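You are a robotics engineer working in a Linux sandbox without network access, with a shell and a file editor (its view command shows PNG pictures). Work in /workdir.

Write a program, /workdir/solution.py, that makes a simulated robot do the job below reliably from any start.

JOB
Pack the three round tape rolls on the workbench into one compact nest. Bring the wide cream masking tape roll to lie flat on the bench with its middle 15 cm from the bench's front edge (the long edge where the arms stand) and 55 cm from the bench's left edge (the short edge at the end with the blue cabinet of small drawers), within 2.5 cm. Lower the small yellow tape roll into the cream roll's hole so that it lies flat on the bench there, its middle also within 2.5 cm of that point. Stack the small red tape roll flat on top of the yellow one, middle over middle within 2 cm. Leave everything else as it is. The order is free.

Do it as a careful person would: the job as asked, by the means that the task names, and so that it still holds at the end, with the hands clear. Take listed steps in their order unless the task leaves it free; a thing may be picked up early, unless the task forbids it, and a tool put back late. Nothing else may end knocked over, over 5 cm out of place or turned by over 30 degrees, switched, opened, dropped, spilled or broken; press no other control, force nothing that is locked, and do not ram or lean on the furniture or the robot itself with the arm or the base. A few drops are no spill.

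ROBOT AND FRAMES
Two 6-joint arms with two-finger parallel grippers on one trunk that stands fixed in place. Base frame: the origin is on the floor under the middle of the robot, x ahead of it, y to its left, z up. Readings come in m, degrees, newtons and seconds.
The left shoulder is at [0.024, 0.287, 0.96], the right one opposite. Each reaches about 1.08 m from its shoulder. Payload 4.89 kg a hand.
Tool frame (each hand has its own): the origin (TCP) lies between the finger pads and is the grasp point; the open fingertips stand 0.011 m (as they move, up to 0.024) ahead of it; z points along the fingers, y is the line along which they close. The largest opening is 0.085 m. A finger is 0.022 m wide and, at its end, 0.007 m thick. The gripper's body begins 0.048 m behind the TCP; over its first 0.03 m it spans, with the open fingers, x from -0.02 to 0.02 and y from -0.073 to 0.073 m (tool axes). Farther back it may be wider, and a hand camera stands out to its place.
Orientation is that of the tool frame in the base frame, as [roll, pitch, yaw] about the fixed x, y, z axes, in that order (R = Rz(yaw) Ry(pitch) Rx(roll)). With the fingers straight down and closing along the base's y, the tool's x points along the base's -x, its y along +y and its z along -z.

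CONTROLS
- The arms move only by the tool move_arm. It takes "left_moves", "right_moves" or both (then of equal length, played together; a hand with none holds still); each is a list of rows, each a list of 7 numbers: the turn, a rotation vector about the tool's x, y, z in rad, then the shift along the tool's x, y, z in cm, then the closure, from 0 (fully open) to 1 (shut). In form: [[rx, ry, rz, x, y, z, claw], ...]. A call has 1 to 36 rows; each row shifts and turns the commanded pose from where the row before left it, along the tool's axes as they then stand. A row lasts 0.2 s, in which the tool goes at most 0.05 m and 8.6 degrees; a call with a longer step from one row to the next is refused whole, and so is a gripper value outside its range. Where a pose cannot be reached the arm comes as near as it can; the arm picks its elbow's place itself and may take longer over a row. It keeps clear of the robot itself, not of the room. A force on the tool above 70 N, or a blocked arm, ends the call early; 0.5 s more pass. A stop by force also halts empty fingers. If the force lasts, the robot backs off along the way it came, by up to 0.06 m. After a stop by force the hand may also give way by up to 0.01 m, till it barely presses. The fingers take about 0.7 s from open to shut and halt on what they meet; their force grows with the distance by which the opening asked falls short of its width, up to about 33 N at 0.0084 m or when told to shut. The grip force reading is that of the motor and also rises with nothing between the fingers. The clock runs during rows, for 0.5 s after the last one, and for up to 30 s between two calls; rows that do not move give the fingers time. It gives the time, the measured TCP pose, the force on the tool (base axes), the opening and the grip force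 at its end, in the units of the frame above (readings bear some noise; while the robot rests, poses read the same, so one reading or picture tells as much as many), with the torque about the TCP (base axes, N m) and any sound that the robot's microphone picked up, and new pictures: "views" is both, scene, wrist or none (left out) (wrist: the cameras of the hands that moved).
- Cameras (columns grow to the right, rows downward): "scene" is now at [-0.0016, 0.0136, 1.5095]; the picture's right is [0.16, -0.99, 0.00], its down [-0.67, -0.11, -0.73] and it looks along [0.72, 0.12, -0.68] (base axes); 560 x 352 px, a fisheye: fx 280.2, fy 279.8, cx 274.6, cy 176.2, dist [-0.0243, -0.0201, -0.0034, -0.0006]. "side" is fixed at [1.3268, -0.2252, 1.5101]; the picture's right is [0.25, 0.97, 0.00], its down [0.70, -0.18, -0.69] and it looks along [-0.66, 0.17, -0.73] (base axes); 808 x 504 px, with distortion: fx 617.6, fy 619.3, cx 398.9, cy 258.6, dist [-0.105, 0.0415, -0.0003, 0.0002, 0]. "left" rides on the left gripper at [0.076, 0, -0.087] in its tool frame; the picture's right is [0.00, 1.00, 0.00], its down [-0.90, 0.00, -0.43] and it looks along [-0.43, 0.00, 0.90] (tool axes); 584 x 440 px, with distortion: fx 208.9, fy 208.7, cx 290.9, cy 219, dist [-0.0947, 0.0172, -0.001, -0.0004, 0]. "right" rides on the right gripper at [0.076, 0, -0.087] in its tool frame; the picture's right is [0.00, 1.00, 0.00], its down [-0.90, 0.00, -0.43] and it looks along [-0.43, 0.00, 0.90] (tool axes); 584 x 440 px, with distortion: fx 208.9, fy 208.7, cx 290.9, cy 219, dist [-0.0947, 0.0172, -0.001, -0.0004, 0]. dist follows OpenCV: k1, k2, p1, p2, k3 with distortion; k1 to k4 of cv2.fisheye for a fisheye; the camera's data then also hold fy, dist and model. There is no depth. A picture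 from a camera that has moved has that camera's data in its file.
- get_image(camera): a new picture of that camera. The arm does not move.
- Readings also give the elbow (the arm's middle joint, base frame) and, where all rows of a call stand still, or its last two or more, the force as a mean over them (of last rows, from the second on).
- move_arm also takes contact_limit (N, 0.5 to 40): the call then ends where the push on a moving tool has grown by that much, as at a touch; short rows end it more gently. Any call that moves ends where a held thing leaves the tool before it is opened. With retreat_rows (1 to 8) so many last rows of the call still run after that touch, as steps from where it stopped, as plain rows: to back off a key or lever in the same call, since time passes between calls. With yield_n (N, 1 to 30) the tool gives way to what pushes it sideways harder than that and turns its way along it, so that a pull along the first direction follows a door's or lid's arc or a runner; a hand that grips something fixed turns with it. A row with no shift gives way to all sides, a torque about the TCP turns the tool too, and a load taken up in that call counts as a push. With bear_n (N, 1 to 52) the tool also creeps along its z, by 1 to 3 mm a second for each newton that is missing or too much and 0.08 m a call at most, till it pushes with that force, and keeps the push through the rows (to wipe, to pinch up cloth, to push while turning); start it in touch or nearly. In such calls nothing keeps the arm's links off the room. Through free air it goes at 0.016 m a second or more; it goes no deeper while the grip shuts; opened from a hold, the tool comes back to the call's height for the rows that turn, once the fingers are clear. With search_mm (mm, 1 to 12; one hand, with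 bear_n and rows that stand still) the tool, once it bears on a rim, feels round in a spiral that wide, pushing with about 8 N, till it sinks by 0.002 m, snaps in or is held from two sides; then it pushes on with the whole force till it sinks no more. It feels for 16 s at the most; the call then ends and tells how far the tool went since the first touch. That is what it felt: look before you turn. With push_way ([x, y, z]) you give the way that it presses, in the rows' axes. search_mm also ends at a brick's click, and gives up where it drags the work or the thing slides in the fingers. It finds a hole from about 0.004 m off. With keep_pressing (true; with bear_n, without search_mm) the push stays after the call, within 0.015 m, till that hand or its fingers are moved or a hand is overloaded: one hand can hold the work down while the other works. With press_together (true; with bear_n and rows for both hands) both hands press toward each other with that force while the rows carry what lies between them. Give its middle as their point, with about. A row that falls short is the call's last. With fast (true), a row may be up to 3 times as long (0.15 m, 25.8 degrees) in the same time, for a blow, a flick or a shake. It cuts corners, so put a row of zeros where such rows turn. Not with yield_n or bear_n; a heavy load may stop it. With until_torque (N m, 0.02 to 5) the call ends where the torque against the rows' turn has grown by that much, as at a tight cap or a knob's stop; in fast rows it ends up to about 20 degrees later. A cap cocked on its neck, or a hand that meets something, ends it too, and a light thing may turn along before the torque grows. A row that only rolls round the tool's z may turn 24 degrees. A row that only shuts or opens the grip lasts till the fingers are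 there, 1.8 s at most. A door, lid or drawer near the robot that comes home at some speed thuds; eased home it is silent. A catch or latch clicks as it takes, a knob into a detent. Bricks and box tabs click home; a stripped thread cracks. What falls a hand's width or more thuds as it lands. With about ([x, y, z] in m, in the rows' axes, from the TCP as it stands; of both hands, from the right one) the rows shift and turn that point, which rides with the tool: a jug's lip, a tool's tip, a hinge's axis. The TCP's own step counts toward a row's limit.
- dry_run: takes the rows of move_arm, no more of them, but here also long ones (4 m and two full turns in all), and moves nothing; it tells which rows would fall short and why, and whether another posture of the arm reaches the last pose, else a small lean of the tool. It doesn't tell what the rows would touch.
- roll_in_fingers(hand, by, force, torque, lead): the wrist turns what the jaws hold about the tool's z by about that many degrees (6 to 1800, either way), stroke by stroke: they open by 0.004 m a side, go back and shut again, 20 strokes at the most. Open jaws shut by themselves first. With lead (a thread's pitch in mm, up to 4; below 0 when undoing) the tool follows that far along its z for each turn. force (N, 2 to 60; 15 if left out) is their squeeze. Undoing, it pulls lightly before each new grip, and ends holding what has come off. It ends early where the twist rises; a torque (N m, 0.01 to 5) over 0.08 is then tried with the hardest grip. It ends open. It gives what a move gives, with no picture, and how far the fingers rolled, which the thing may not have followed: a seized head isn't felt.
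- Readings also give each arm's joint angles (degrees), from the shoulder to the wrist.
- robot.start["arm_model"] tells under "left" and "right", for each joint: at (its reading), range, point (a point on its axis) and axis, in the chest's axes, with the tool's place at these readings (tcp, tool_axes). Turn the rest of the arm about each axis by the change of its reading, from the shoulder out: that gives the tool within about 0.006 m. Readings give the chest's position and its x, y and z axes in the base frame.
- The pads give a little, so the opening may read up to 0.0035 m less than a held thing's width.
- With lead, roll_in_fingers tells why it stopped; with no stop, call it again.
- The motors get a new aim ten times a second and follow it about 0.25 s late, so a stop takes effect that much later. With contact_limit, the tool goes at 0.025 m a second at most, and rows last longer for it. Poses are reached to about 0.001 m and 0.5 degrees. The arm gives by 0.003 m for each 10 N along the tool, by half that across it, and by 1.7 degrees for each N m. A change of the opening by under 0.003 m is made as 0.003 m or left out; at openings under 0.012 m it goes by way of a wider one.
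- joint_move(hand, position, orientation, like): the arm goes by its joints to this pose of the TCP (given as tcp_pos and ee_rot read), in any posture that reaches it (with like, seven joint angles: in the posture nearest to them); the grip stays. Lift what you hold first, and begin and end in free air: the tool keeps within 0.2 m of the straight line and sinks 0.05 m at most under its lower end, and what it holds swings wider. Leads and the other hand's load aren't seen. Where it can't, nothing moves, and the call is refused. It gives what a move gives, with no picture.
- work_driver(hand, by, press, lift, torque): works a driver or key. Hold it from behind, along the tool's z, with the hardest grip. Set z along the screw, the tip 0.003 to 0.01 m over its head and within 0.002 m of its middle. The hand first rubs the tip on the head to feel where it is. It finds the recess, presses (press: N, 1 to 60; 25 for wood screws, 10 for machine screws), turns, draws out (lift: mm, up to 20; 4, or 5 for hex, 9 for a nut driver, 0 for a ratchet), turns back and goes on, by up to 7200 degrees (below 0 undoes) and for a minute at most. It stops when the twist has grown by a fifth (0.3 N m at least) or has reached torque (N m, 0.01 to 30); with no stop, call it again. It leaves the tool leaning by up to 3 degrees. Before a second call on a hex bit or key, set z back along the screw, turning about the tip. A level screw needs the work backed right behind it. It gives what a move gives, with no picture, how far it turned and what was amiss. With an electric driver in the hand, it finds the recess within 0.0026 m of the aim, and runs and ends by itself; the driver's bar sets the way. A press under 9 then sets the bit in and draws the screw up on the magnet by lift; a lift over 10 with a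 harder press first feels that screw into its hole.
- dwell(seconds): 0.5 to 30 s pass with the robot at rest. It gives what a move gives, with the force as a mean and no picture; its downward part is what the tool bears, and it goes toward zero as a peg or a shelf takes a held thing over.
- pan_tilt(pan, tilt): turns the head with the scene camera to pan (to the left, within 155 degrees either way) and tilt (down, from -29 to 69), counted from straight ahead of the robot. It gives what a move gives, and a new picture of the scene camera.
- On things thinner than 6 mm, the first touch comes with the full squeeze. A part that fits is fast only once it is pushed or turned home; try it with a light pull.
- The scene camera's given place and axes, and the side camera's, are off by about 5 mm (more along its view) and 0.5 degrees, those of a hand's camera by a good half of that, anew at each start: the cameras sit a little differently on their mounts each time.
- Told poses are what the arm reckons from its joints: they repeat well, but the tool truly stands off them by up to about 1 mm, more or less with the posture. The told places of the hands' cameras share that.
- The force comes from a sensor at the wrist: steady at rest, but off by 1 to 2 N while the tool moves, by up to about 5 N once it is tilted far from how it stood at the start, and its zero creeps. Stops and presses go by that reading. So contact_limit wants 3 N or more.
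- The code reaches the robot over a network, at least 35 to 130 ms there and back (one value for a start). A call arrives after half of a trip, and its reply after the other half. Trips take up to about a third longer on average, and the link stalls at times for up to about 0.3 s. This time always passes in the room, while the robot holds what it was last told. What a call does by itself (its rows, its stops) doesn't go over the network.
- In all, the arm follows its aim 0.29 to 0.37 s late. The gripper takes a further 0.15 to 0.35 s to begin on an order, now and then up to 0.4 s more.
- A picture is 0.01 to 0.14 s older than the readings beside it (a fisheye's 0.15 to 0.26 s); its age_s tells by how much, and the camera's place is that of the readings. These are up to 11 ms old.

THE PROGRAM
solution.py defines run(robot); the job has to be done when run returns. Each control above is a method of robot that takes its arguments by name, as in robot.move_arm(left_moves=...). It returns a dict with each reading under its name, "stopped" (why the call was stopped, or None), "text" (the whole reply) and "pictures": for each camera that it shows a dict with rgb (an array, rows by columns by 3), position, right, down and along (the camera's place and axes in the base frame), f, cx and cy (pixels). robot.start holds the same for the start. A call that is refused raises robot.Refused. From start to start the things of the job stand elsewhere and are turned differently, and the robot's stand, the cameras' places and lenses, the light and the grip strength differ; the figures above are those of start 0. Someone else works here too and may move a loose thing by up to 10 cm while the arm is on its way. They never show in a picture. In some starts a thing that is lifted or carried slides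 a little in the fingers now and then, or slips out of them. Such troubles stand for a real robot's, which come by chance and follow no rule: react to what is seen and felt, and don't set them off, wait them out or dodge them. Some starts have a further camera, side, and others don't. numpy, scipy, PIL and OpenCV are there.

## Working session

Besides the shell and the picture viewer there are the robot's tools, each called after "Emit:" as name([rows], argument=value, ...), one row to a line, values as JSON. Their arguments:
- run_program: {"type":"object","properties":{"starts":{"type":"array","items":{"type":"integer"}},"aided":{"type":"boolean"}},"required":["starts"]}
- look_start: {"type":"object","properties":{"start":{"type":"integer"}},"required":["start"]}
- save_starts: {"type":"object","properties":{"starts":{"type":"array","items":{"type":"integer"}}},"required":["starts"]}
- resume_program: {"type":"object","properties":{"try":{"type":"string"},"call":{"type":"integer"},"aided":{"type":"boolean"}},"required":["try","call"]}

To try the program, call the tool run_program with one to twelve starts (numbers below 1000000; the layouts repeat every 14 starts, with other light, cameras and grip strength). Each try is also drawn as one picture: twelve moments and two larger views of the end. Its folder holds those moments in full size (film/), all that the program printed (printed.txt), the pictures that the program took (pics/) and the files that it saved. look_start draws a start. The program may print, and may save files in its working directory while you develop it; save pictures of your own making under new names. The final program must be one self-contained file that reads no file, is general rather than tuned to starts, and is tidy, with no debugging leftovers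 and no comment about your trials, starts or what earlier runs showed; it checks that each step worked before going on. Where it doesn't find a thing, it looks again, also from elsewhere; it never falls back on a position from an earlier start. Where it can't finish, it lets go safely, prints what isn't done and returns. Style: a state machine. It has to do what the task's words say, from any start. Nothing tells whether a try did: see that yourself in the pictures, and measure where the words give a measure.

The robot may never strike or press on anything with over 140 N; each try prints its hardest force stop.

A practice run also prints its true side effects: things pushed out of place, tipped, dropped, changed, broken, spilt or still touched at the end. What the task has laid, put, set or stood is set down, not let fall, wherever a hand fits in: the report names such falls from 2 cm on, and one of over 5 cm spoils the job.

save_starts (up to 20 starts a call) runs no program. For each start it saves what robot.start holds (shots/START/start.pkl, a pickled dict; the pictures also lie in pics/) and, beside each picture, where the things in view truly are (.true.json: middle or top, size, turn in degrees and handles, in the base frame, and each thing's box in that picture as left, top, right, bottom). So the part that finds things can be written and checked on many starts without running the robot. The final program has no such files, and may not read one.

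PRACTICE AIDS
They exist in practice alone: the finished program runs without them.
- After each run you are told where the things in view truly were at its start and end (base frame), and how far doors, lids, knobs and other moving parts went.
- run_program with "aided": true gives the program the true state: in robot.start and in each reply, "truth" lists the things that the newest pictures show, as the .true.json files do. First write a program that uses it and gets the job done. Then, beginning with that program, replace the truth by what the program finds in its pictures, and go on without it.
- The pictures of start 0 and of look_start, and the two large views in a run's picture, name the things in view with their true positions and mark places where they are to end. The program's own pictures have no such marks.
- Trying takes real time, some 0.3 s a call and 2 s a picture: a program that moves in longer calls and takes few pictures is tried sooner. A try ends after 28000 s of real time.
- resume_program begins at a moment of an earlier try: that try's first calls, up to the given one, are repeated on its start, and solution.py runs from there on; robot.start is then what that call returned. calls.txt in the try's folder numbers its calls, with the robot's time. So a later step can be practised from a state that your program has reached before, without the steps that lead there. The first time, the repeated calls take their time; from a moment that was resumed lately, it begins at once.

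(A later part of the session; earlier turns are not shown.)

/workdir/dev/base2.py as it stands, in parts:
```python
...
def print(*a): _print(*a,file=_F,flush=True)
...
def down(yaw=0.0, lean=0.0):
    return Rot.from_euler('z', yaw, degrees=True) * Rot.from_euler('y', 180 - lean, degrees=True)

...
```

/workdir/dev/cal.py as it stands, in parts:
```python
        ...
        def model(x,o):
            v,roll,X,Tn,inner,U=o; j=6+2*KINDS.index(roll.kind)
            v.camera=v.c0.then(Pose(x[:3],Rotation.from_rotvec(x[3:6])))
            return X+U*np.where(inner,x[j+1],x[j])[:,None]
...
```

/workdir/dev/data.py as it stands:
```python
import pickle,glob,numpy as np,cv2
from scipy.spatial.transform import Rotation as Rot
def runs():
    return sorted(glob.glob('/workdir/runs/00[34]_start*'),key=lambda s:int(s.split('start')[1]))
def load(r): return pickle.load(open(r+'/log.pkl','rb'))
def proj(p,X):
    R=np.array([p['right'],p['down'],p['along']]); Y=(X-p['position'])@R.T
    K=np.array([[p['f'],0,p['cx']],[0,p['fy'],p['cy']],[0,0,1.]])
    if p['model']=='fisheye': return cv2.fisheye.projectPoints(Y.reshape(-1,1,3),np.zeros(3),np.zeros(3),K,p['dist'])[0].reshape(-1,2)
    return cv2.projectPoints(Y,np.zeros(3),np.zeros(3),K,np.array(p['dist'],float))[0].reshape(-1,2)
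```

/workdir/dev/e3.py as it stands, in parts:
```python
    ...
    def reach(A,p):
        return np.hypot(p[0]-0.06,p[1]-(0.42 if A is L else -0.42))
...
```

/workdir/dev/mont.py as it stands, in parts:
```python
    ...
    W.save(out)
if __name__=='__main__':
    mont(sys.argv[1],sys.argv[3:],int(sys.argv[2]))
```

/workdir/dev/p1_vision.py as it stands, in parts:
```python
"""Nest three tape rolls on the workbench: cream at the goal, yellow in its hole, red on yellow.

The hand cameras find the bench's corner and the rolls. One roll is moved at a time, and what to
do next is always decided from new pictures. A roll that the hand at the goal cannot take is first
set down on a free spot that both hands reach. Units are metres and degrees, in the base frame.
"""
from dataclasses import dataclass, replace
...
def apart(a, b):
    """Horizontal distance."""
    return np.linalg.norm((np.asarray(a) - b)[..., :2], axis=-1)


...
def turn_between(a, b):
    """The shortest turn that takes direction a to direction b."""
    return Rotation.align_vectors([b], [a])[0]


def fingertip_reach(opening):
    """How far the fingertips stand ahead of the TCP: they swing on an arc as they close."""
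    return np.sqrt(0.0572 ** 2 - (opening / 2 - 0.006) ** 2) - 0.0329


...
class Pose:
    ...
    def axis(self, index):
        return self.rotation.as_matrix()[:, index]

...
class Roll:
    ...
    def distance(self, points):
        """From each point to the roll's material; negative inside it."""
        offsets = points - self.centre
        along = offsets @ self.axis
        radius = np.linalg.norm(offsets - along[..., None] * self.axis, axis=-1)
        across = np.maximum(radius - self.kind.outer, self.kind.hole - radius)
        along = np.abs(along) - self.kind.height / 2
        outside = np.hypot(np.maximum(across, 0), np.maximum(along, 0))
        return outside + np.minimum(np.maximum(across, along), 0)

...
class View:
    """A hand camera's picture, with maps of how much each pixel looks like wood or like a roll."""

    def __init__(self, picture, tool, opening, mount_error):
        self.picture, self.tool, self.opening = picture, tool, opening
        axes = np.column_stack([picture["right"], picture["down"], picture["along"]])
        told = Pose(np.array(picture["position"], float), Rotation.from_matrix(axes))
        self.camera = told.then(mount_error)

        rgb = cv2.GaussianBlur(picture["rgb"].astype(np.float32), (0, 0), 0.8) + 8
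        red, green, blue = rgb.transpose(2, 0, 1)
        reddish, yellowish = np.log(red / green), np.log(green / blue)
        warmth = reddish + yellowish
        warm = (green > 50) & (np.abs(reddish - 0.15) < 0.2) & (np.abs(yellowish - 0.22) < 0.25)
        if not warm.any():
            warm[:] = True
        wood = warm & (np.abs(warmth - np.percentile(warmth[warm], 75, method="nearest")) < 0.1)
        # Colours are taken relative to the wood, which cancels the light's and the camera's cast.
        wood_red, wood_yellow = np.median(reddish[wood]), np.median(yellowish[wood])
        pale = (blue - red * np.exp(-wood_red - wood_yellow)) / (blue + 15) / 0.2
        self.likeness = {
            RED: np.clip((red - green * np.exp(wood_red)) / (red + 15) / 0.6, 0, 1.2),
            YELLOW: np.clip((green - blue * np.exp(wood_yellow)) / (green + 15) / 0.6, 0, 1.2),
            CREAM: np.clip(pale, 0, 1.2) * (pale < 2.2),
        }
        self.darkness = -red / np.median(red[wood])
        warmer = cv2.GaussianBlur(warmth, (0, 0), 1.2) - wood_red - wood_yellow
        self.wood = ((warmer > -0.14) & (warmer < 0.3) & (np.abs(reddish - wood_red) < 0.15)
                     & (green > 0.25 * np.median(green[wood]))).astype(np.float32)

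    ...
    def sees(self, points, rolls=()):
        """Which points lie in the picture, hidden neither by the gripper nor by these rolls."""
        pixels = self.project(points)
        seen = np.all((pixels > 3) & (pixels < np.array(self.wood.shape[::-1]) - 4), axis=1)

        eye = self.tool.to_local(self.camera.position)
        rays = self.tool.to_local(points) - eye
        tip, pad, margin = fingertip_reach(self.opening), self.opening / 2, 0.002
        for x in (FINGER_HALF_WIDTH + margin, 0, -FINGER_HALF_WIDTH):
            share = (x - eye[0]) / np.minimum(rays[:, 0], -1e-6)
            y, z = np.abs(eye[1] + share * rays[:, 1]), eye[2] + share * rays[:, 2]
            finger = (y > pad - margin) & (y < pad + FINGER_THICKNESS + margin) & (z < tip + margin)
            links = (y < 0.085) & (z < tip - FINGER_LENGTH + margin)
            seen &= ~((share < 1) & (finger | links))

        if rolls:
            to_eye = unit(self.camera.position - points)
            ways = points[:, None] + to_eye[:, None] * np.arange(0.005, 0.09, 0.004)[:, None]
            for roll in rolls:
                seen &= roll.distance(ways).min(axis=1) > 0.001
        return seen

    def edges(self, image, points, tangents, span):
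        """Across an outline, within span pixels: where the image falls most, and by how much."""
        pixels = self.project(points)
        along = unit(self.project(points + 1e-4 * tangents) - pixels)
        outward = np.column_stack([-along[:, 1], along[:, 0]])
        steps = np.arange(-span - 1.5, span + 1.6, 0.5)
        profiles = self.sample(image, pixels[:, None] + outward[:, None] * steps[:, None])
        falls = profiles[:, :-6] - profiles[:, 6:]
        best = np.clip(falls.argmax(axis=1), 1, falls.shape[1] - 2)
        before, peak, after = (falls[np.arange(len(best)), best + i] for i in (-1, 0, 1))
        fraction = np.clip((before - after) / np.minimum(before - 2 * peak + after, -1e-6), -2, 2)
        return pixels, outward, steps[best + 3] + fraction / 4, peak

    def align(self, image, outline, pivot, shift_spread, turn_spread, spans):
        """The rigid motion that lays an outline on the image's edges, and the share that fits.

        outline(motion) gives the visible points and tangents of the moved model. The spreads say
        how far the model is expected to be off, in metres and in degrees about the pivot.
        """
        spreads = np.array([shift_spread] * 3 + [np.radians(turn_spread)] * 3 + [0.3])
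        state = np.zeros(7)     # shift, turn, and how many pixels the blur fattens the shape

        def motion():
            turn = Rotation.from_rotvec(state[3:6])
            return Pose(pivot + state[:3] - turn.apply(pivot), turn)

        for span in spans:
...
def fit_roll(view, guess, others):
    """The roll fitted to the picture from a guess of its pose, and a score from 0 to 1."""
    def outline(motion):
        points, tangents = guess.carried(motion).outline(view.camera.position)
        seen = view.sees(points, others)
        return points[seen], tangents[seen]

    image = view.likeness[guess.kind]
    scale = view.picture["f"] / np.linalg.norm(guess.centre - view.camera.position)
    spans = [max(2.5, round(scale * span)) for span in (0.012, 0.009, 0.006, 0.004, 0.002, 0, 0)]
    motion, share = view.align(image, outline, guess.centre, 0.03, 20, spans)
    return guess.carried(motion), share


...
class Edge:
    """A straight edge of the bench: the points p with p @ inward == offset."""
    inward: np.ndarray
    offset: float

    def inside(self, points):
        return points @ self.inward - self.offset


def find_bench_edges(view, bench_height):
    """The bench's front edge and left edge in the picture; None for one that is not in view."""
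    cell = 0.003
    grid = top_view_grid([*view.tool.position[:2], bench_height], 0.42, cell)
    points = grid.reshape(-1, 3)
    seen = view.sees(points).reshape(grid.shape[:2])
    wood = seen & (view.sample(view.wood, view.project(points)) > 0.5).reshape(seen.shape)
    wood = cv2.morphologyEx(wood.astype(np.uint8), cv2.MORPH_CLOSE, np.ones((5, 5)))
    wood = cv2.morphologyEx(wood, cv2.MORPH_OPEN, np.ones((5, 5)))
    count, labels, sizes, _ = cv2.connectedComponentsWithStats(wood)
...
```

View /workdir/pics/m.png

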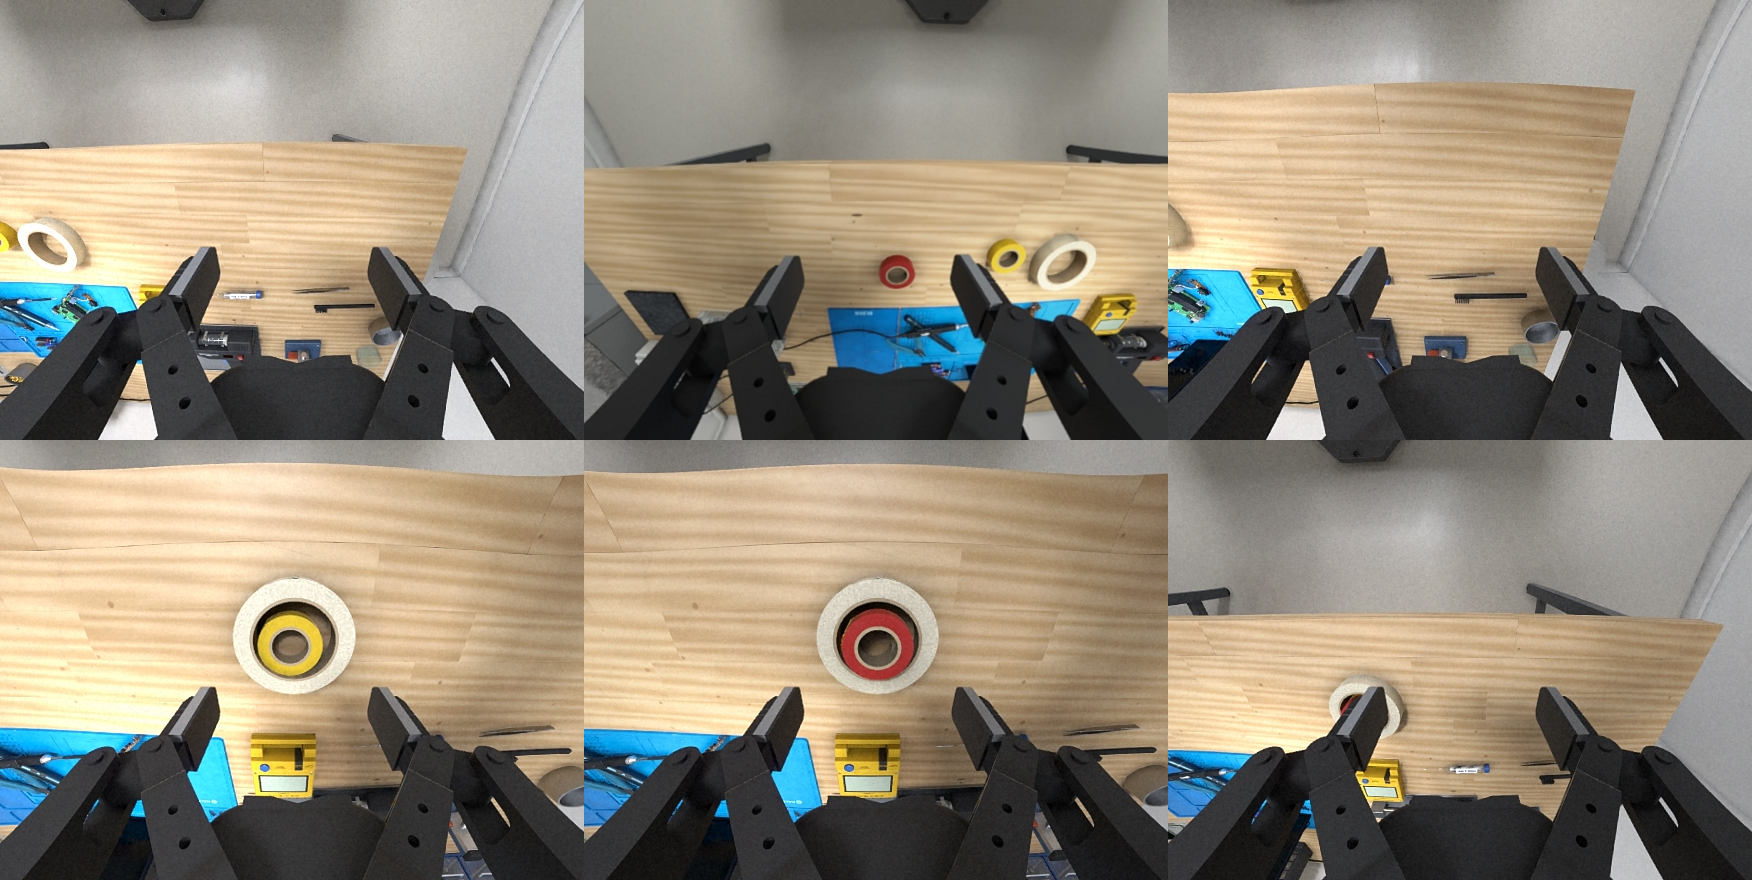

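```bash
cd /workdir; python3 --version; cat > dev/p1.py <<'E'
"""Nest three tape rolls on the workbench: cream at the goal, yellow in its hole, red on yellow.

The hand cameras find the bench's corner and the rolls. One roll is moved at a time, and what to
do next is always decided from new pictures. A roll that the hand at the goal cannot take is first
set down on a free spot that both hands reach. Units are metres and degrees, in the base frame.
"""
from contextlib import suppress
from dataclasses import dataclass, replace
from enum import Enum, auto
from itertools import product

import cv2
import numpy as np
from scipy.ndimage import distance_transform_edt, map_coordinates
from scipy.spatial.transform import Rotation

UP = np.array([0.0, 0.0, 1.0])

# The job.
FROM_FRONT_EDGE = 0.15
FROM_LEFT_EDGE = 0.55
GOAL_TOLERANCE = 0.012          # for the cream roll; the yellow one has some play in its hole
USUAL_BENCH_HEIGHT = 0.78       # a first guess, until the rolls have shown the height

# The arm: the foot of its first axis (left arm), its links, and how far it reaches pointing down.
ARM_BASE = np.array([0.06, 0.42, 0.96])
ARM_LENGTH = 0.817
WRIST_SIDE_OFFSET = 0.134
WRIST_LINK = 0.1
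TOOL_LENGTH = 0.242
EASY_REACH = 0.86
MAX_TWIST = 105                 # of the tool against the direction in which the arm points

# The gripper. The edges of a finger are given from the middle of its pad's end, in tool axes.
MAX_OPENING = 0.085
FINGER_HALF_WIDTH = 0.011
FINGER_END_THICKNESS = 0.007
FINGER_THICKNESS = 0.011
FINGER_LENGTH = 0.035
FINGER_EDGES = np.array([[[0.0085, 0.0055, 0], [0.0085, 0.002, 0]],
                         [[0.006, 0.0002, 0], [-0.006, 0.0002, 0]],
                         [[-0.011, 0.0002, -0.004], [-0.011, 0.0002, -0.022]]])
CAMERA_PLACE = np.array([0.076, 0, -0.087])

# Vision: up to these distances a camera measures a roll finely, or finds it at all.
NEAR = 0.24
FAR = 0.48

# Motion: the length of a row, and heights over the bench.
TRAVEL_STEP = 0.04
CARRY_STEP = 0.02
FEELING_STEP = 0.004
TURN_STEP = 7
MAX_ROWS = 36
TOUCH_FORCE = 4.5
TRAVEL_HEIGHT = 0.10
INSPECTION_HEIGHT = 0.12
OVERVIEW_HEIGHT = 0.22

# Patience.
MAX_PLANS = 40
MAX_SEARCHES = 4
MAX_ALIGNMENTS = 8
MAX_OBSTRUCTIONS = 8


# ---------------------------------------------------------------------------------------------
# Geometry
# ---------------------------------------------------------------------------------------------

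def unit(vectors):
    return vectors / np.linalg.norm(vectors, axis=-1, keepdims=True)


def level(vectors):
    return vectors * [1, 1, 0]


def apart(a, b):
    """Horizontal distance."""
    return np.linalg.norm(level(a - b), axis=-1)


def heading(degrees):
    angle = np.radians(degrees)
    return np.stack([np.cos(angle), np.sin(angle), np.zeros_like(angle)], axis=-1)


def angle_between(a, b):
    return np.degrees(np.arctan2(np.linalg.norm(np.cross(a, b)), a @ b))


def turn_between(a, b):
    """The shortest turn that takes direction a to direction b."""
    return Rotation.align_vectors([b], [a])[0]


def top_view_grid(middle, half_size, cell):
    steps = np.arange(-half_size, half_size, cell)
    return np.stack(np.meshgrid(steps, steps, [0.0], indexing="ij"), axis=-1)[:, :, 0] + middle


def tool_down(yaw, lean=0.0, roll=0.0):
    """Fingers down, leaning toward the heading yaw; the camera is then on the opposite side."""
    return Rotation.from_euler("ZYX", [yaw, 180 - lean, roll], degrees=True)


def tool_angles(rotation):
    """The inverse of tool_down."""
    return (rotation * tool_down(0).inv()).as_euler("ZYX", degrees=True) * [1, -1, -1]


def fingertip_reach(opening):
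    """How far the fingertips stand ahead of the TCP: they swing on an arc as they close."""
    return np.sqrt(0.0572 ** 2 - (opening / 2 - 0.006) ** 2) - 0.0329


def finger_points(opening):
    """Points on the surface of both fingers, in the tool frame."""
    sections = ((0, FINGER_END_THICKNESS), (0.008, FINGER_THICKNESS), (0.016, FINGER_THICKNESS),
                (0.025, FINGER_THICKNESS), (FINGER_LENGTH, 2 * FINGER_THICKNESS))
    tip = fingertip_reach(opening)
    return np.array([[x, side * (opening / 2 + y), tip - back]
                     for back, thickness in sections for side in (1, -1) for y in (0, thickness)
                     for x in (-FINGER_HALF_WIDTH, 0, FINGER_HALF_WIDTH)])


@dataclass(frozen=True)
class Pose:
    position: np.ndarray
    rotation: Rotation

    def to_base(self, points):
        return self.rotation.apply(points) + self.position

    def to_local(self, points):
        return self.rotation.apply(points - self.position, inverse=True)

    def moved(self, shift):
        return Pose(self.position + shift, self.rotation)

    def then(self, local):
        return Pose(self.to_base(local.position), self.rotation * local.rotation)

    def inverse(self):
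        return Pose(self.to_local(np.zeros(3)), self.rotation.inv())


@dataclass(frozen=True)
class Kind:
    """A tape roll's radii (outside, inner border of the tape's colour, hole) and its height."""
    name: str
    outer: float
    core: float
    hole: float
    height: float

    @property
    def wall(self):
        """The opening of flat fingers that pinch the curved wall."""
        return self.outer - np.sqrt(self.hole ** 2 - FINGER_HALF_WIDTH ** 2)


CREAM = Kind("cream", 0.056, 0.038, 0.038, 0.025)
YELLOW = Kind("yellow", 0.031, 0.0204, 0.0175, 0.019)
RED = Kind("red", 0.031, 0.0204, 0.0175, 0.019)
KINDS = (RED, YELLOW, CREAM)
PLAY = CREAM.hole - YELLOW.outer


@dataclass(frozen=True)
class Roll:
    kind: Kind
    centre: np.ndarray
    axis: np.ndarray

    @classmethod
    def lying(cls, kind, place, support):
        return cls(kind, level(place) + UP * (support + kind.height / 2), UP)

    @property
    def tilt(self):
        return angle_between(self.axis * np.copysign(1, self.axis[2]), UP)

    @property
    def half_span(self):
        tilt = np.radians(self.tilt)
        return self.kind.height / 2 * np.cos(tilt) + self.kind.outer * np.sin(tilt)

    @property
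    def bottom(self):
        return self.centre[2] - self.half_span

    @property
    def top(self):
        return self.centre[2] + self.half_span

    @property
    def base(self):
        """The height of its underside if it were level."""
        return self.centre[2] - self.kind.height / 2

    def carried(self, motion):
        return Roll(self.kind, motion.to_base(self.centre), motion.rotation.apply(self.axis))

    def gap(self, other):
        """The free space between two rolls, seen from above; negative where they overlap."""
        return apart(self.centre, other.centre) - self.kind.outer - other.kind.outer

    def distance(self, points):
        """From each point to the roll's material; negative inside it."""
        offsets = points - self.centre
        along = offsets @ self.axis
        radius = np.linalg.norm(offsets - along[..., None] * self.axis, axis=-1)
        across = np.maximum(radius - self.kind.outer, self.kind.hole - radius)
        along = np.abs(along) - self.kind.height / 2
        outside = np.hypot(np.maximum(across, 0), np.maximum(along, 0))
        return outside + np.minimum(np.maximum(across, along), 0)

    def face(self, eye):
        """The normal of the face that is turned to the eye, and spokes in that face."""
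        normal = self.axis * np.copysign(1, self.axis @ (eye - self.centre))
        return normal, turn_between(UP, normal).apply(heading(np.arange(0, 360, 5.0)))

    def ring(self, eye):
        """Points along the middle of the tape on the face that is turned to the eye."""
        normal, spokes = self.face(eye)
        kind = self.kind
        return self.centre + normal * kind.height / 2 + spokes * (kind.outer + kind.core) / 2

    def outline(self, eye):
        """Points on the border of the tape's colour as seen from the eye, and their tangents."""
        normal, spokes = self.face(eye)
        kind, tangents = self.kind, np.cross(normal, spokes)
        lift = normal * kind.height / 2
        # The cream roll's wall looks like wood; the others' walls belong to their coloured shape.
        wall_seen = (spokes @ (eye - self.centre) > kind.outer) & (kind is not CREAM)
        rim = spokes * kind.outer + np.where(wall_seen[:, None], -lift, lift)
        core = spokes * kind.core + lift
        return self.centre + np.vstack([rim, core]), np.vstack([tangents, -tangents])


@dataclass(frozen=True)
class Edge:
    """A straight edge of the bench: the points p with p @ inward == offset."""
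    inward: np.ndarray
    offset: float

    def inside(self, points):
        return points @ self.inward - self.offset


def measured_from(front, left, from_front, from_left):
    return front.inward * (front.offset + from_front) + left.inward * (left.offset + from_left)


# ---------------------------------------------------------------------------------------------
# Vision
# ---------------------------------------------------------------------------------------------

class View:
    """A hand camera's picture, with maps of how much each pixel looks like wood or like a roll."""

    def __init__(self, picture, tool, opening):
        self.picture, self.tool, self.opening = picture, tool, opening
        axes = np.column_stack([picture["right"], picture["down"], picture["along"]])
        self.camera = Pose(np.array(picture["position"], float), Rotation.from_matrix(axes))

        rgb = cv2.GaussianBlur(picture["rgb"].astype(np.float32), (0, 0), 0.8) + 8
        red, green, blue = rgb.transpose(2, 0, 1)
        reddish, yellowish = np.log(red / green), np.log(green / blue)
        warmth = reddish + yellowish
        warm = (green > 50) & (np.abs(reddish - 0.15) < 0.2) & (np.abs(yellowish - 0.22) < 0.25)
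        if not warm.any():
            warm[:] = True
        wood = warm & (np.abs(warmth - np.percentile(warmth[warm], 75, method="nearest")) < 0.1)

        # Colours are taken relative to the wood, which cancels the light's and the camera's cast.
        wood_red, wood_yellow = np.median(reddish[wood]), np.median(yellowish[wood])
        pale = (blue - red * np.exp(-wood_red - wood_yellow)) / (blue + 15) / 0.2
        self.likeness = {
            RED: np.clip((red - green * np.exp(wood_red)) / (red + 15) / 0.6, 0, 1.2),
            YELLOW: np.clip((green - blue * np.exp(wood_yellow)) / (green + 15) / 0.6, 0, 1.2),
            CREAM: np.clip(pale, 0, 1.2) * (pale < 2.2),
        }
        whiteness = np.log(np.minimum(red, blue))
        self.contrast = {**self.likeness, CREAM: 0.5 * self.likeness[CREAM] + 2 * whiteness}
        self.darkness = -red / np.median(red[wood])
        warmer = cv2.GaussianBlur(warmth, (0, 0), 1.2) - wood_red - wood_yellow
        self.wood = ((warmer > -0.14) & (warmer < 0.3) & (np.abs(reddish - wood_red) < 0.15)
                     & (green > 0.25 * np.median(green[wood]))).astype(np.float32)

    def range_to(self, points):
        return np.linalg.norm(points - self.camera.position, axis=-1)

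    def project(self, points):
        x, y, depth = self.camera.to_local(points).T
        depth = np.maximum(depth, 1e-3)
        x, y = x / depth, y / depth
        lens = self.picture
        k1, k2, p1, p2, k3 = lens["dist"]
        r2 = x * x + y * y
        scale = 1 + r2 * (k1 + r2 * (k2 + r2 * k3))
        column = lens["cx"] + lens["f"] * (x * scale + 2 * p1 * x * y + p2 * (r2 + 2 * x * x))
        row = lens["cy"] + lens["fy"] * (y * scale + 2 * p2 * x * y + p1 * (r2 + 2 * y * y))
        return np.column_stack([column, row])

    @staticmethod
    def sample(image, pixels):
        return map_coordinates(image, [pixels[..., 1], pixels[..., 0]], order=1, mode="nearest")

    def sees(self, points, rolls=()):
        """Which points lie in the picture, hidden neither by the gripper nor by these rolls."""
        pixels = self.project(points)
        seen = np.all((pixels > 3) & (pixels < np.array(self.wood.shape[::-1]) - 4), axis=1)

        eye = self.tool.to_local(self.camera.position)
        rays = self.tool.to_local(points) - eye
        tip, pad, margin = fingertip_reach(self.opening), self.opening / 2, 0.002
        for x in (FINGER_HALF_WIDTH + margin, 0, -FINGER_HALF_WIDTH):
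            share = (x - eye[0]) / np.minimum(rays[:, 0], -1e-6)
            y, z = np.abs(eye[1] + share * rays[:, 1]), eye[2] + share * rays[:, 2]
            finger = (y > pad - margin) & (y < pad + FINGER_THICKNESS + margin) & (z < tip + margin)
            links = (y < 0.085) & (z < tip - FINGER_LENGTH + margin)
            seen &= ~((share < 1) & (finger | links))

        if rolls:
            to_eye = unit(self.camera.position - points)
            ways = points[:, None] + to_eye[:, None] * np.arange(0.005, 0.09, 0.004)[:, None]
            for roll in rolls:
                seen &= roll.distance(ways).min(axis=1) > 0.001
        return seen

    def from_above(self, image, grid):
        """The image's values on a grid of points, 0 where they are not seen; and where they are."""
        points = grid.reshape(-1, 3)
        seen = self.sees(points)
        values = self.sample(image, self.project(points)) * seen
        return values.reshape(grid.shape[:2]), seen.reshape(grid.shape[:2])

    def share_seen(self, roll, others):
        return self.sees(roll.ring(self.camera.position), others).mean()

    def edges(self, image, points, tangents, span):
        """Across an outline, within span pixels: where the image falls most, and by how much."""
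        pixels = self.project(points)
        along = unit(self.project(points + 1e-4 * tangents) - pixels)
        outward = np.column_stack([-along[:, 1], along[:, 0]])
        steps = np.arange(-span - 1.5, span + 1.6, 0.5)
        profiles = self.sample(image, pixels[:, None] + outward[:, None] * steps[:, None])
        falls = profiles[:, :-6] - profiles[:, 6:]
        best = np.clip(falls.argmax(axis=1), 1, falls.shape[1] - 2)
        before, peak, after = (falls[np.arange(len(best)), best + i] for i in (-1, 0, 1))
        fraction = np.clip((before - after) / np.minimum(before - 2 * peak + after, -1e-6), -2, 2)
        return pixels, outward, steps[best + 3] + fraction / 4, peak

    def align(self, image, outline, pivot, shift_spread, turn_spread, spans):
        """The rigid motion that lays an outline on the image's edges, and the share that fits.

        outline(motion) gives the visible points and tangents of the moved model. The spreads say
        how far the model is expected to be off, in metres and in degrees about the pivot.
        """
        spreads = np.array([shift_spread] * 3 + [np.radians(turn_spread)] * 3 + [0.3])
        state = np.zeros(7)     # shift, turn, and how many pixels the blur fattens the shape

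        def motion():
            turn = Rotation.from_rotvec(state[3:6])
            return Pose(pivot + state[:3] - turn.apply(pivot), turn)

        for span in spans:
            points, tangents = outline(motion())
            if len(points) < 30:
                return motion(), 0.0
            pixels, outward, offsets, contrast = self.edges(image, points, tangents, span)
            slopes = np.column_stack([((self.project(points + step) - pixels) * outward).sum(axis=1)
                                      for step in 1e-4 * np.eye(3)]) / 1e-4
            jacobian = np.column_stack([slopes, np.cross(points - pivot - state[:3], slopes),
                                        np.ones(len(points))])
            misses = offsets - state[6]
            step = np.zeros(7)
            for _ in range(3):
                left = misses - jacobian @ step
                weights = (contrast > 0.2) / (1 + (5 * left / span) ** 2) / (0.3 * span) ** 2
                weighted = jacobian.T * weights
                step = np.linalg.solve(weighted @ jacobian + np.diag(spreads ** -2.0),
                                       weighted @ misses - state / spreads ** 2)
            state += step
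        fitting = (contrast > 0.2) & (np.abs(misses - jacobian @ step) < 1.0)
        return motion(), fitting.mean()


def measure_mount_error(view):
    """How the camera sits off its told place, from where the open fingers appear; or None."""
    points, tangents = [], []
    for side in (1, -1):
        finger_end = [0, view.opening / 2, fingertip_reach(view.opening)]
        for start, end in (FINGER_EDGES + finger_end) * [1, side, 1]:
            points.extend(view.tool.to_base(np.linspace(start, end, 10)))
            tangents.extend([view.tool.rotation.apply(unit(end - start) * side)] * 10)
    motion, share = view.align(
        view.darkness, lambda moved: (moved.to_base(points), moved.rotation.apply(tangents)),
        view.camera.position, 0.004, 0.4, (14, 9, 6, 4, 2.5, 2.5))
    if share < 0.7:
        return None
    return view.camera.inverse().then(motion.inverse()).then(view.camera)


def fit_roll(view, guess, others):
    """The roll fitted to the picture from a guess of its pose, and a score from 0 to 1."""
    eye = view.camera.position

    def outline(motion):
        points, tangents = guess.carried(motion).outline(eye)
        seen = view.sees(points, others)
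        return points[seen], tangents[seen]

    scale = view.picture["f"] / view.range_to(guess.centre)
    spans = [max(2.5, round(scale * span)) for span in (0.012, 0.009, 0.006, 0.004, 0.002, 0, 0)]
    motion, on_edges = view.align(view.contrast[guess.kind], outline, guess.centre, 0.03, 20, spans)
    roll = guess.carried(motion)
    ring = roll.ring(eye)
    ring = ring[view.sees(ring, others)]
    if not len(ring):
        return roll, 0.0
    in_colour = np.mean(view.sample(view.likeness[roll.kind], view.project(ring)) > 0.35)
    return replace(roll, axis=roll.axis * np.copysign(1, roll.axis[2])), on_edges * in_colour


def roll_guesses(view, kind, bench_height):
    """Rolls where the picture, seen from above, shows most of a coloured ring: flat, then tipped."""
    cell = 0.004
    grid = top_view_grid([*view.tool.position[:2], bench_height + kind.height], 0.42, cell)
    colour = np.minimum(view.from_above(view.likeness[kind], grid)[0], 1).astype(np.float32)
    size = int(kind.outer / cell) + 5
    radius = np.hypot(*np.mgrid[-size:size + 1, -size:size + 1]) * cell
    ring = (radius > kind.core) & (radius < kind.outer)
    hole = radius < 0.8 * kind.core
    around = (radius > kind.outer + cell) & (radius < size * cell)
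    template = ring / ring.sum() - 0.4 * hole / hole.sum() - 0.6 * around / around.sum()
    response = cv2.filter2D(colour, -1, template.astype(np.float32))
    response[view.range_to(grid) > FAR] = 0

    flat = []
    while len(flat) < 3 and response.max() > 0.15:
        place = grid[np.unravel_index(response.argmax(), response.shape)]
        response[apart(grid, place) < 1.2 * kind.outer] = 0
        flat.append(Roll.lying(kind, place, bench_height))
    yield from flat
    for tilt, guess in product((25, 50), flat[:2]):
        if view.range_to(guess.centre) < NEAR:
            centre = guess.centre + unit(view.camera.position - guess.centre) * 0.015
            for way in heading(np.arange(0, 360, 45.0)):
                yield Roll(kind, centre, Rotation.from_rotvec(way * np.radians(tilt)).apply(UP))


def find_roll(view, kind, expected, others, bench_height):
    """The roll of this kind in the picture, or None. Where it is expected, less of it will do."""
    if expected is not None and view.range_to(expected.centre) < FAR:
        roll, score = fit_roll(view, expected, others)
        if (score > 0.75 and np.linalg.norm(roll.centre - expected.centre) < 0.012
                and view.share_seen(roll, others) > 0.3):
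            return roll

    best, best_score = None, 0.7
    for guess in roll_guesses(view, kind, bench_height):
        roll, score = fit_roll(view, guess, others)
        if 0.3 < score < 0.9:
            roll, score = fit_roll(view, roll, others)
        if (score > best_score and -0.04 < roll.bottom - bench_height < 0.06
                and view.share_seen(roll, others) > 0.5):
            best, best_score = roll, score
        if best_score > 0.85:
            break
    return best


def straight_part(border, directions, cell):
    """The most points of a border that lie on one line across one of the directions, or None."""
    best, most = None, 0.1 / cell
    for direction in directions:
        offsets = border @ direction
        counts = np.sum(np.abs(offsets[:, None] - offsets) < cell, axis=1)
        if counts.max(initial=0) > most:
            most = counts.max()
            best = border[np.abs(offsets - offsets[counts.argmax()]) < 2 * cell]
    return best


def find_bench_edges(view, bench_height):
    """The bench's front edge and left edge in the picture; None for one that is not in view."""
    cell = 0.003
    grid = top_view_grid([*view.tool.position[:2], bench_height], 0.42, cell)
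    wood, seen = view.from_above(view.wood, grid)
    wood = cv2.morphologyEx((wood > 0.5).astype(np.uint8), cv2.MORPH_CLOSE, np.ones((5, 5)))
    wood = cv2.morphologyEx(wood, cv2.MORPH_OPEN, np.ones((5, 5)))
    count, labels, sizes, _ = cv2.connectedComponentsWithStats(wood)
    if count < 2:
        return None, None
    top = labels == 1 + sizes[1:, cv2.CC_STAT_AREA].argmax()
    open_view = cv2.erode(seen.astype(np.uint8), np.ones((7, 7)), borderValue=0) > 0

    columns = np.flatnonzero(top.any(axis=0))
    nearest = top.argmax(axis=0)[columns], columns
    line = straight_part(grid[nearest][open_view[nearest]], heading(np.arange(-25, 25, 0.5)), cell)
    if line is None:
        return None, None
    inward = unit(np.array([1, -np.polyfit(line[:, 1], line[:, 0], 1)[0], 0]))
    front = Edge(inward, np.median(line @ inward) - cell / 2)

    rows = np.flatnonzero(top.any(axis=1))
    leftmost = rows, top.shape[1] - 1 - top[:, ::-1].argmax(axis=1)[rows]
    border = grid[leftmost][open_view[leftmost]]
    rightward = np.cross(inward, UP)
    line = straight_part(border[front.inside(border) < 0.25], [rightward], cell)
    if line is None:
        return front, None
    return front, Edge(rightward, np.median(line @ rightward) - cell / 2)
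E
cat > dev/ev.py <<'E'
from data import *
from p1 import *
KN={k.name:k for k in KINDS}
def tool(r,h): return Pose(np.array(r[h+'_tcp_pos']),Rotation.from_euler('xyz',r[h+'_ee_rot'],degrees=True))
def mkview(r,h,me=None):
    v=View(r['pictures'][h],tool(r,h),r[h+'_width'])
    if me is not None: v.camera=v.camera.then(me)
    return v
def truths(e):
    out={}
    for t in e['truth']:
        if 'tape' not in t['name']: continue
        c=np.array(t['centre']); k='cream' if 'mask' in t['name'] else min(('red','yellow'),key=lambda k:np.linalg.norm(e['pos'][k]-c))
        if abs(c[2]-0.78-KN[k].height/2)<0.0007: c[2]=0.78+KN[k].height/2
        out[k]=(c,t['tilt'])
    return out
E
cat > dev/ev_find.py <<'E'
from ev import *
import time,sys,collections
stat=collections.defaultdict(list); t0=time.time(); n=0
a=np.array([30.,12,-7]); assert np.allclose(tool_angles(tool_down(*a)),a)
for r in runs():
    L=load(r); me={}
    for h in('left','right'):
        me[h]=measure_mount_error(mkview(L[0]['r'],h))
    for i,e in enumerate(L):
        for h in('left','right'):
            if h not in e['r']['pictures']: continue
            v=mkview(e['r'],h,me[h]); T=truths(e); n+=1
            TR={k:Roll(k,T[k.name][0] if k.name in T else e['pos'][k.name],UP) for k in KINDS}
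            for k in KINDS:
                oth=[x for o,x in TR.items() if o is not k]; tr=TR[k]
                roll=find_roll(v,k,None,oth,0.78)
                vis=v.share_seen(tr,oth); rng=v.range_to(tr.centre)
                held=e['tag'] in('lifted','carried','gripped','shift','released') and np.linalg.norm(tr.centre-v.tool.position)<0.056
                if roll is None:
                    if vis>0.6 and rng<0.45 and k.name in T and not (held and k is CREAM): print('miss',r[-7:],i,e['tag'],h,k.name,round(vis,2),round(rng,2),round(fit_roll(v,tr,oth)[1],2))
                    continue
                err=(roll.centre-tr.centre)*1e3; sc=fit_roll(v,roll,oth)[1]
                if np.linalg.norm(err)>max(5,rng*35) and not (held and k is CREAM): print('off',r[-7:],i,e['tag'],h,k.name,err.round(1),round(roll.tilt),round(sc,2),round(vis,2),round(rng,2))
                stat[k.name,'held' if held else 'check' if e['tag']=='check' and rng<0.24 else 'near' if rng<0.24 else 'mid' if rng<0.36 else 'far'].append([*err,roll.tilt,sc])
for k,v in sorted(stat.items()):
    v=np.array(v); print(k,len(v),'med',np.median(v,0).round(2),'p95',np.percentile(abs(v[:,:4]),95,axis=0).round(1),'score p5',np.percentile(v[:,4],5).round(2))
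print((time.time()-t0)/n)
E
cd dev; time python3 ev_find.py
```

```text
Python 3.13.15
off _start2 18 hover left cream [-265.4   13.1    4.3] 30 0.88 0.0 0.33
off _start2 28 low right red [  3.9 -23.2   0.1] 0 0.97 0.78 0.17
off _start5 18 hover left cream [-283.  -28.    5.] 29 0.87 0.0 0.38
off _start5 32 afterslip right yellow [ -6.4 -13.4  10.4] 0 0.76 0.78 0.43
off _start6 18 hover left cream [-296.3   22.6   -1.8] 30 0.89 0.0 0.34
off start10 40 up left red [-2.   1.5  6.1] 4 0.85 1.0 0.18
('cream', 'check') 22 med [-0.17 -0.31  0.09  1.13  0.93] p95 [1.1 0.7 0.9 1.8] score p5 0.84
('cream', 'far') 18 med [-1.54 -0.43  2.03  0.61  0.99] p95 [46.2 12.2  5.1  5.3] score p5 0.93
('cream', 'held') 24 med [-0.08 -0.4  -0.02  0.82  0.94] p95 [1.5 1.2 0.7 1.9] score p5 0.83
('cream', 'mid') 7 med [-1.05  0.23  0.72  0.42  0.97] p95 [287.   19.7   3.5  30.2] score p5 0.88
('cream', 'near') 68 med [-0.11 -0.19 -0.01  0.6   0.94] p95 [1.1 1.2 0.8 1.2] score p5 0.9
('red', 'check') 10 med [-2.19 -0.21  4.02  2.81  0.88] p95 [2.8 0.9 5.8 3.4] score p5 0.84
('red', 'far') 19 med [ 3.67  0.29 -4.15  1.55  1.  ] p95 [7.8 3.7 8.9 3.2] score p5 0.94
('red', 'held') 83 med [-0.07 -0.12  0.64  0.75  0.91] p95 [1.  0.9 1.6 1.7] score p5 0.81
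('red', 'mid') 16 med [ 0.4  -1.57 -1.14  0.58  0.99] p95 [2.2 3.2 2.9 1. ] score p5 0.91
('red', 'near') 93 med [-0.15 -0.31 -0.02  0.37  0.97] p95 [2.1 1.5 4.6 2.9] score p5 0.85
('yellow', 'check') 12 med [-0.75 -0.15  2.15  1.61  0.82] p95 [2.8 0.9 5.1 5.9] score p5 0.78
('yellow', 'far') 8 med [ 2.61  2.92 -5.25  1.43  1.  ] p95 [ 6.2 11.1  9.1  2.2] score p5 0.84
('yellow', 'held') 90 med [-0.31 -0.21  0.32  0.78  0.96] p95 [1.5 1.3 1.6 2.4] score p5 0.89
('yellow', 'mid') 8 med [-1.14 -0.71  1.6   0.66  1.  ] p95 [4.2 4.2 5.8 2.2] score p5 0.99
('yellow', 'near') 91 med [-0.08 -0.41 -0.2   0.43  0.97] p95 [1.4 1.5 2.1 2.1] score p5 0.92
0.18995651561105084
real	1m35.534s
user	1m35.286s
sys	0m0.316s
```

```bash
cd /workdir/dev; cat > vis1.py <<'E'
from ev import *
from PIL import Image
tiles=[]
def tile(v,rolls,c,half=0.075,img=None):
    px=v.project(np.array([c]))[0]; s=int(v.picture['f']*half/v.range_to(c))
    im=v.picture['rgb'] if img is None else np.repeat((np.clip(img,0,1.2)*200).astype(np.uint8)[...,None],3,2)
    k=400/(2*s); M=np.array([[k,0,200-k*px[0]],[0,k,200-k*px[1]]])
    out=cv2.warpAffine(im,M,(400,400),flags=cv2.INTER_CUBIC)
    for r,col in rolls:
        for p in v.project(r.outline(v.camera.position)[0])[::2]: cv2.circle(out,tuple(np.round(M@[*p,1]).astype(int)),1,col,-1)
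    return out
if __name__=='__main__':
  for ri in (3,4,5):
    L=load(runs()[ri]); me=measure_mount_error(mkview(L[0]['r'],'left'))
    es=[e for e in L if e['tag']=='check']
    for e,k in zip(es,(YELLOW,RED)):
        v=mkview(e['r'],'left',me); T=truths(e); tr=Roll(k,e['pos'][k.name]+[0,0,0.0005],UP); cr=Roll(CREAM,T['cream'][0],UP)
        f,s=fit_roll(v,tr,[cr])
        tiles+= [tile(v,[(tr,(0,255,0))],tr.centre,0.05),tile(v,[(tr,(0,255,0)),(f,(255,0,255))],tr.centre,0.05,v.contrast[k])]
  Image.fromarray(np.vstack([np.hstack(tiles[i:i+4]) for i in range(0,len(tiles),4)])).save('/workdir/pics/m.png')
E
python3 vis1.py
```

```text
(no output)
```

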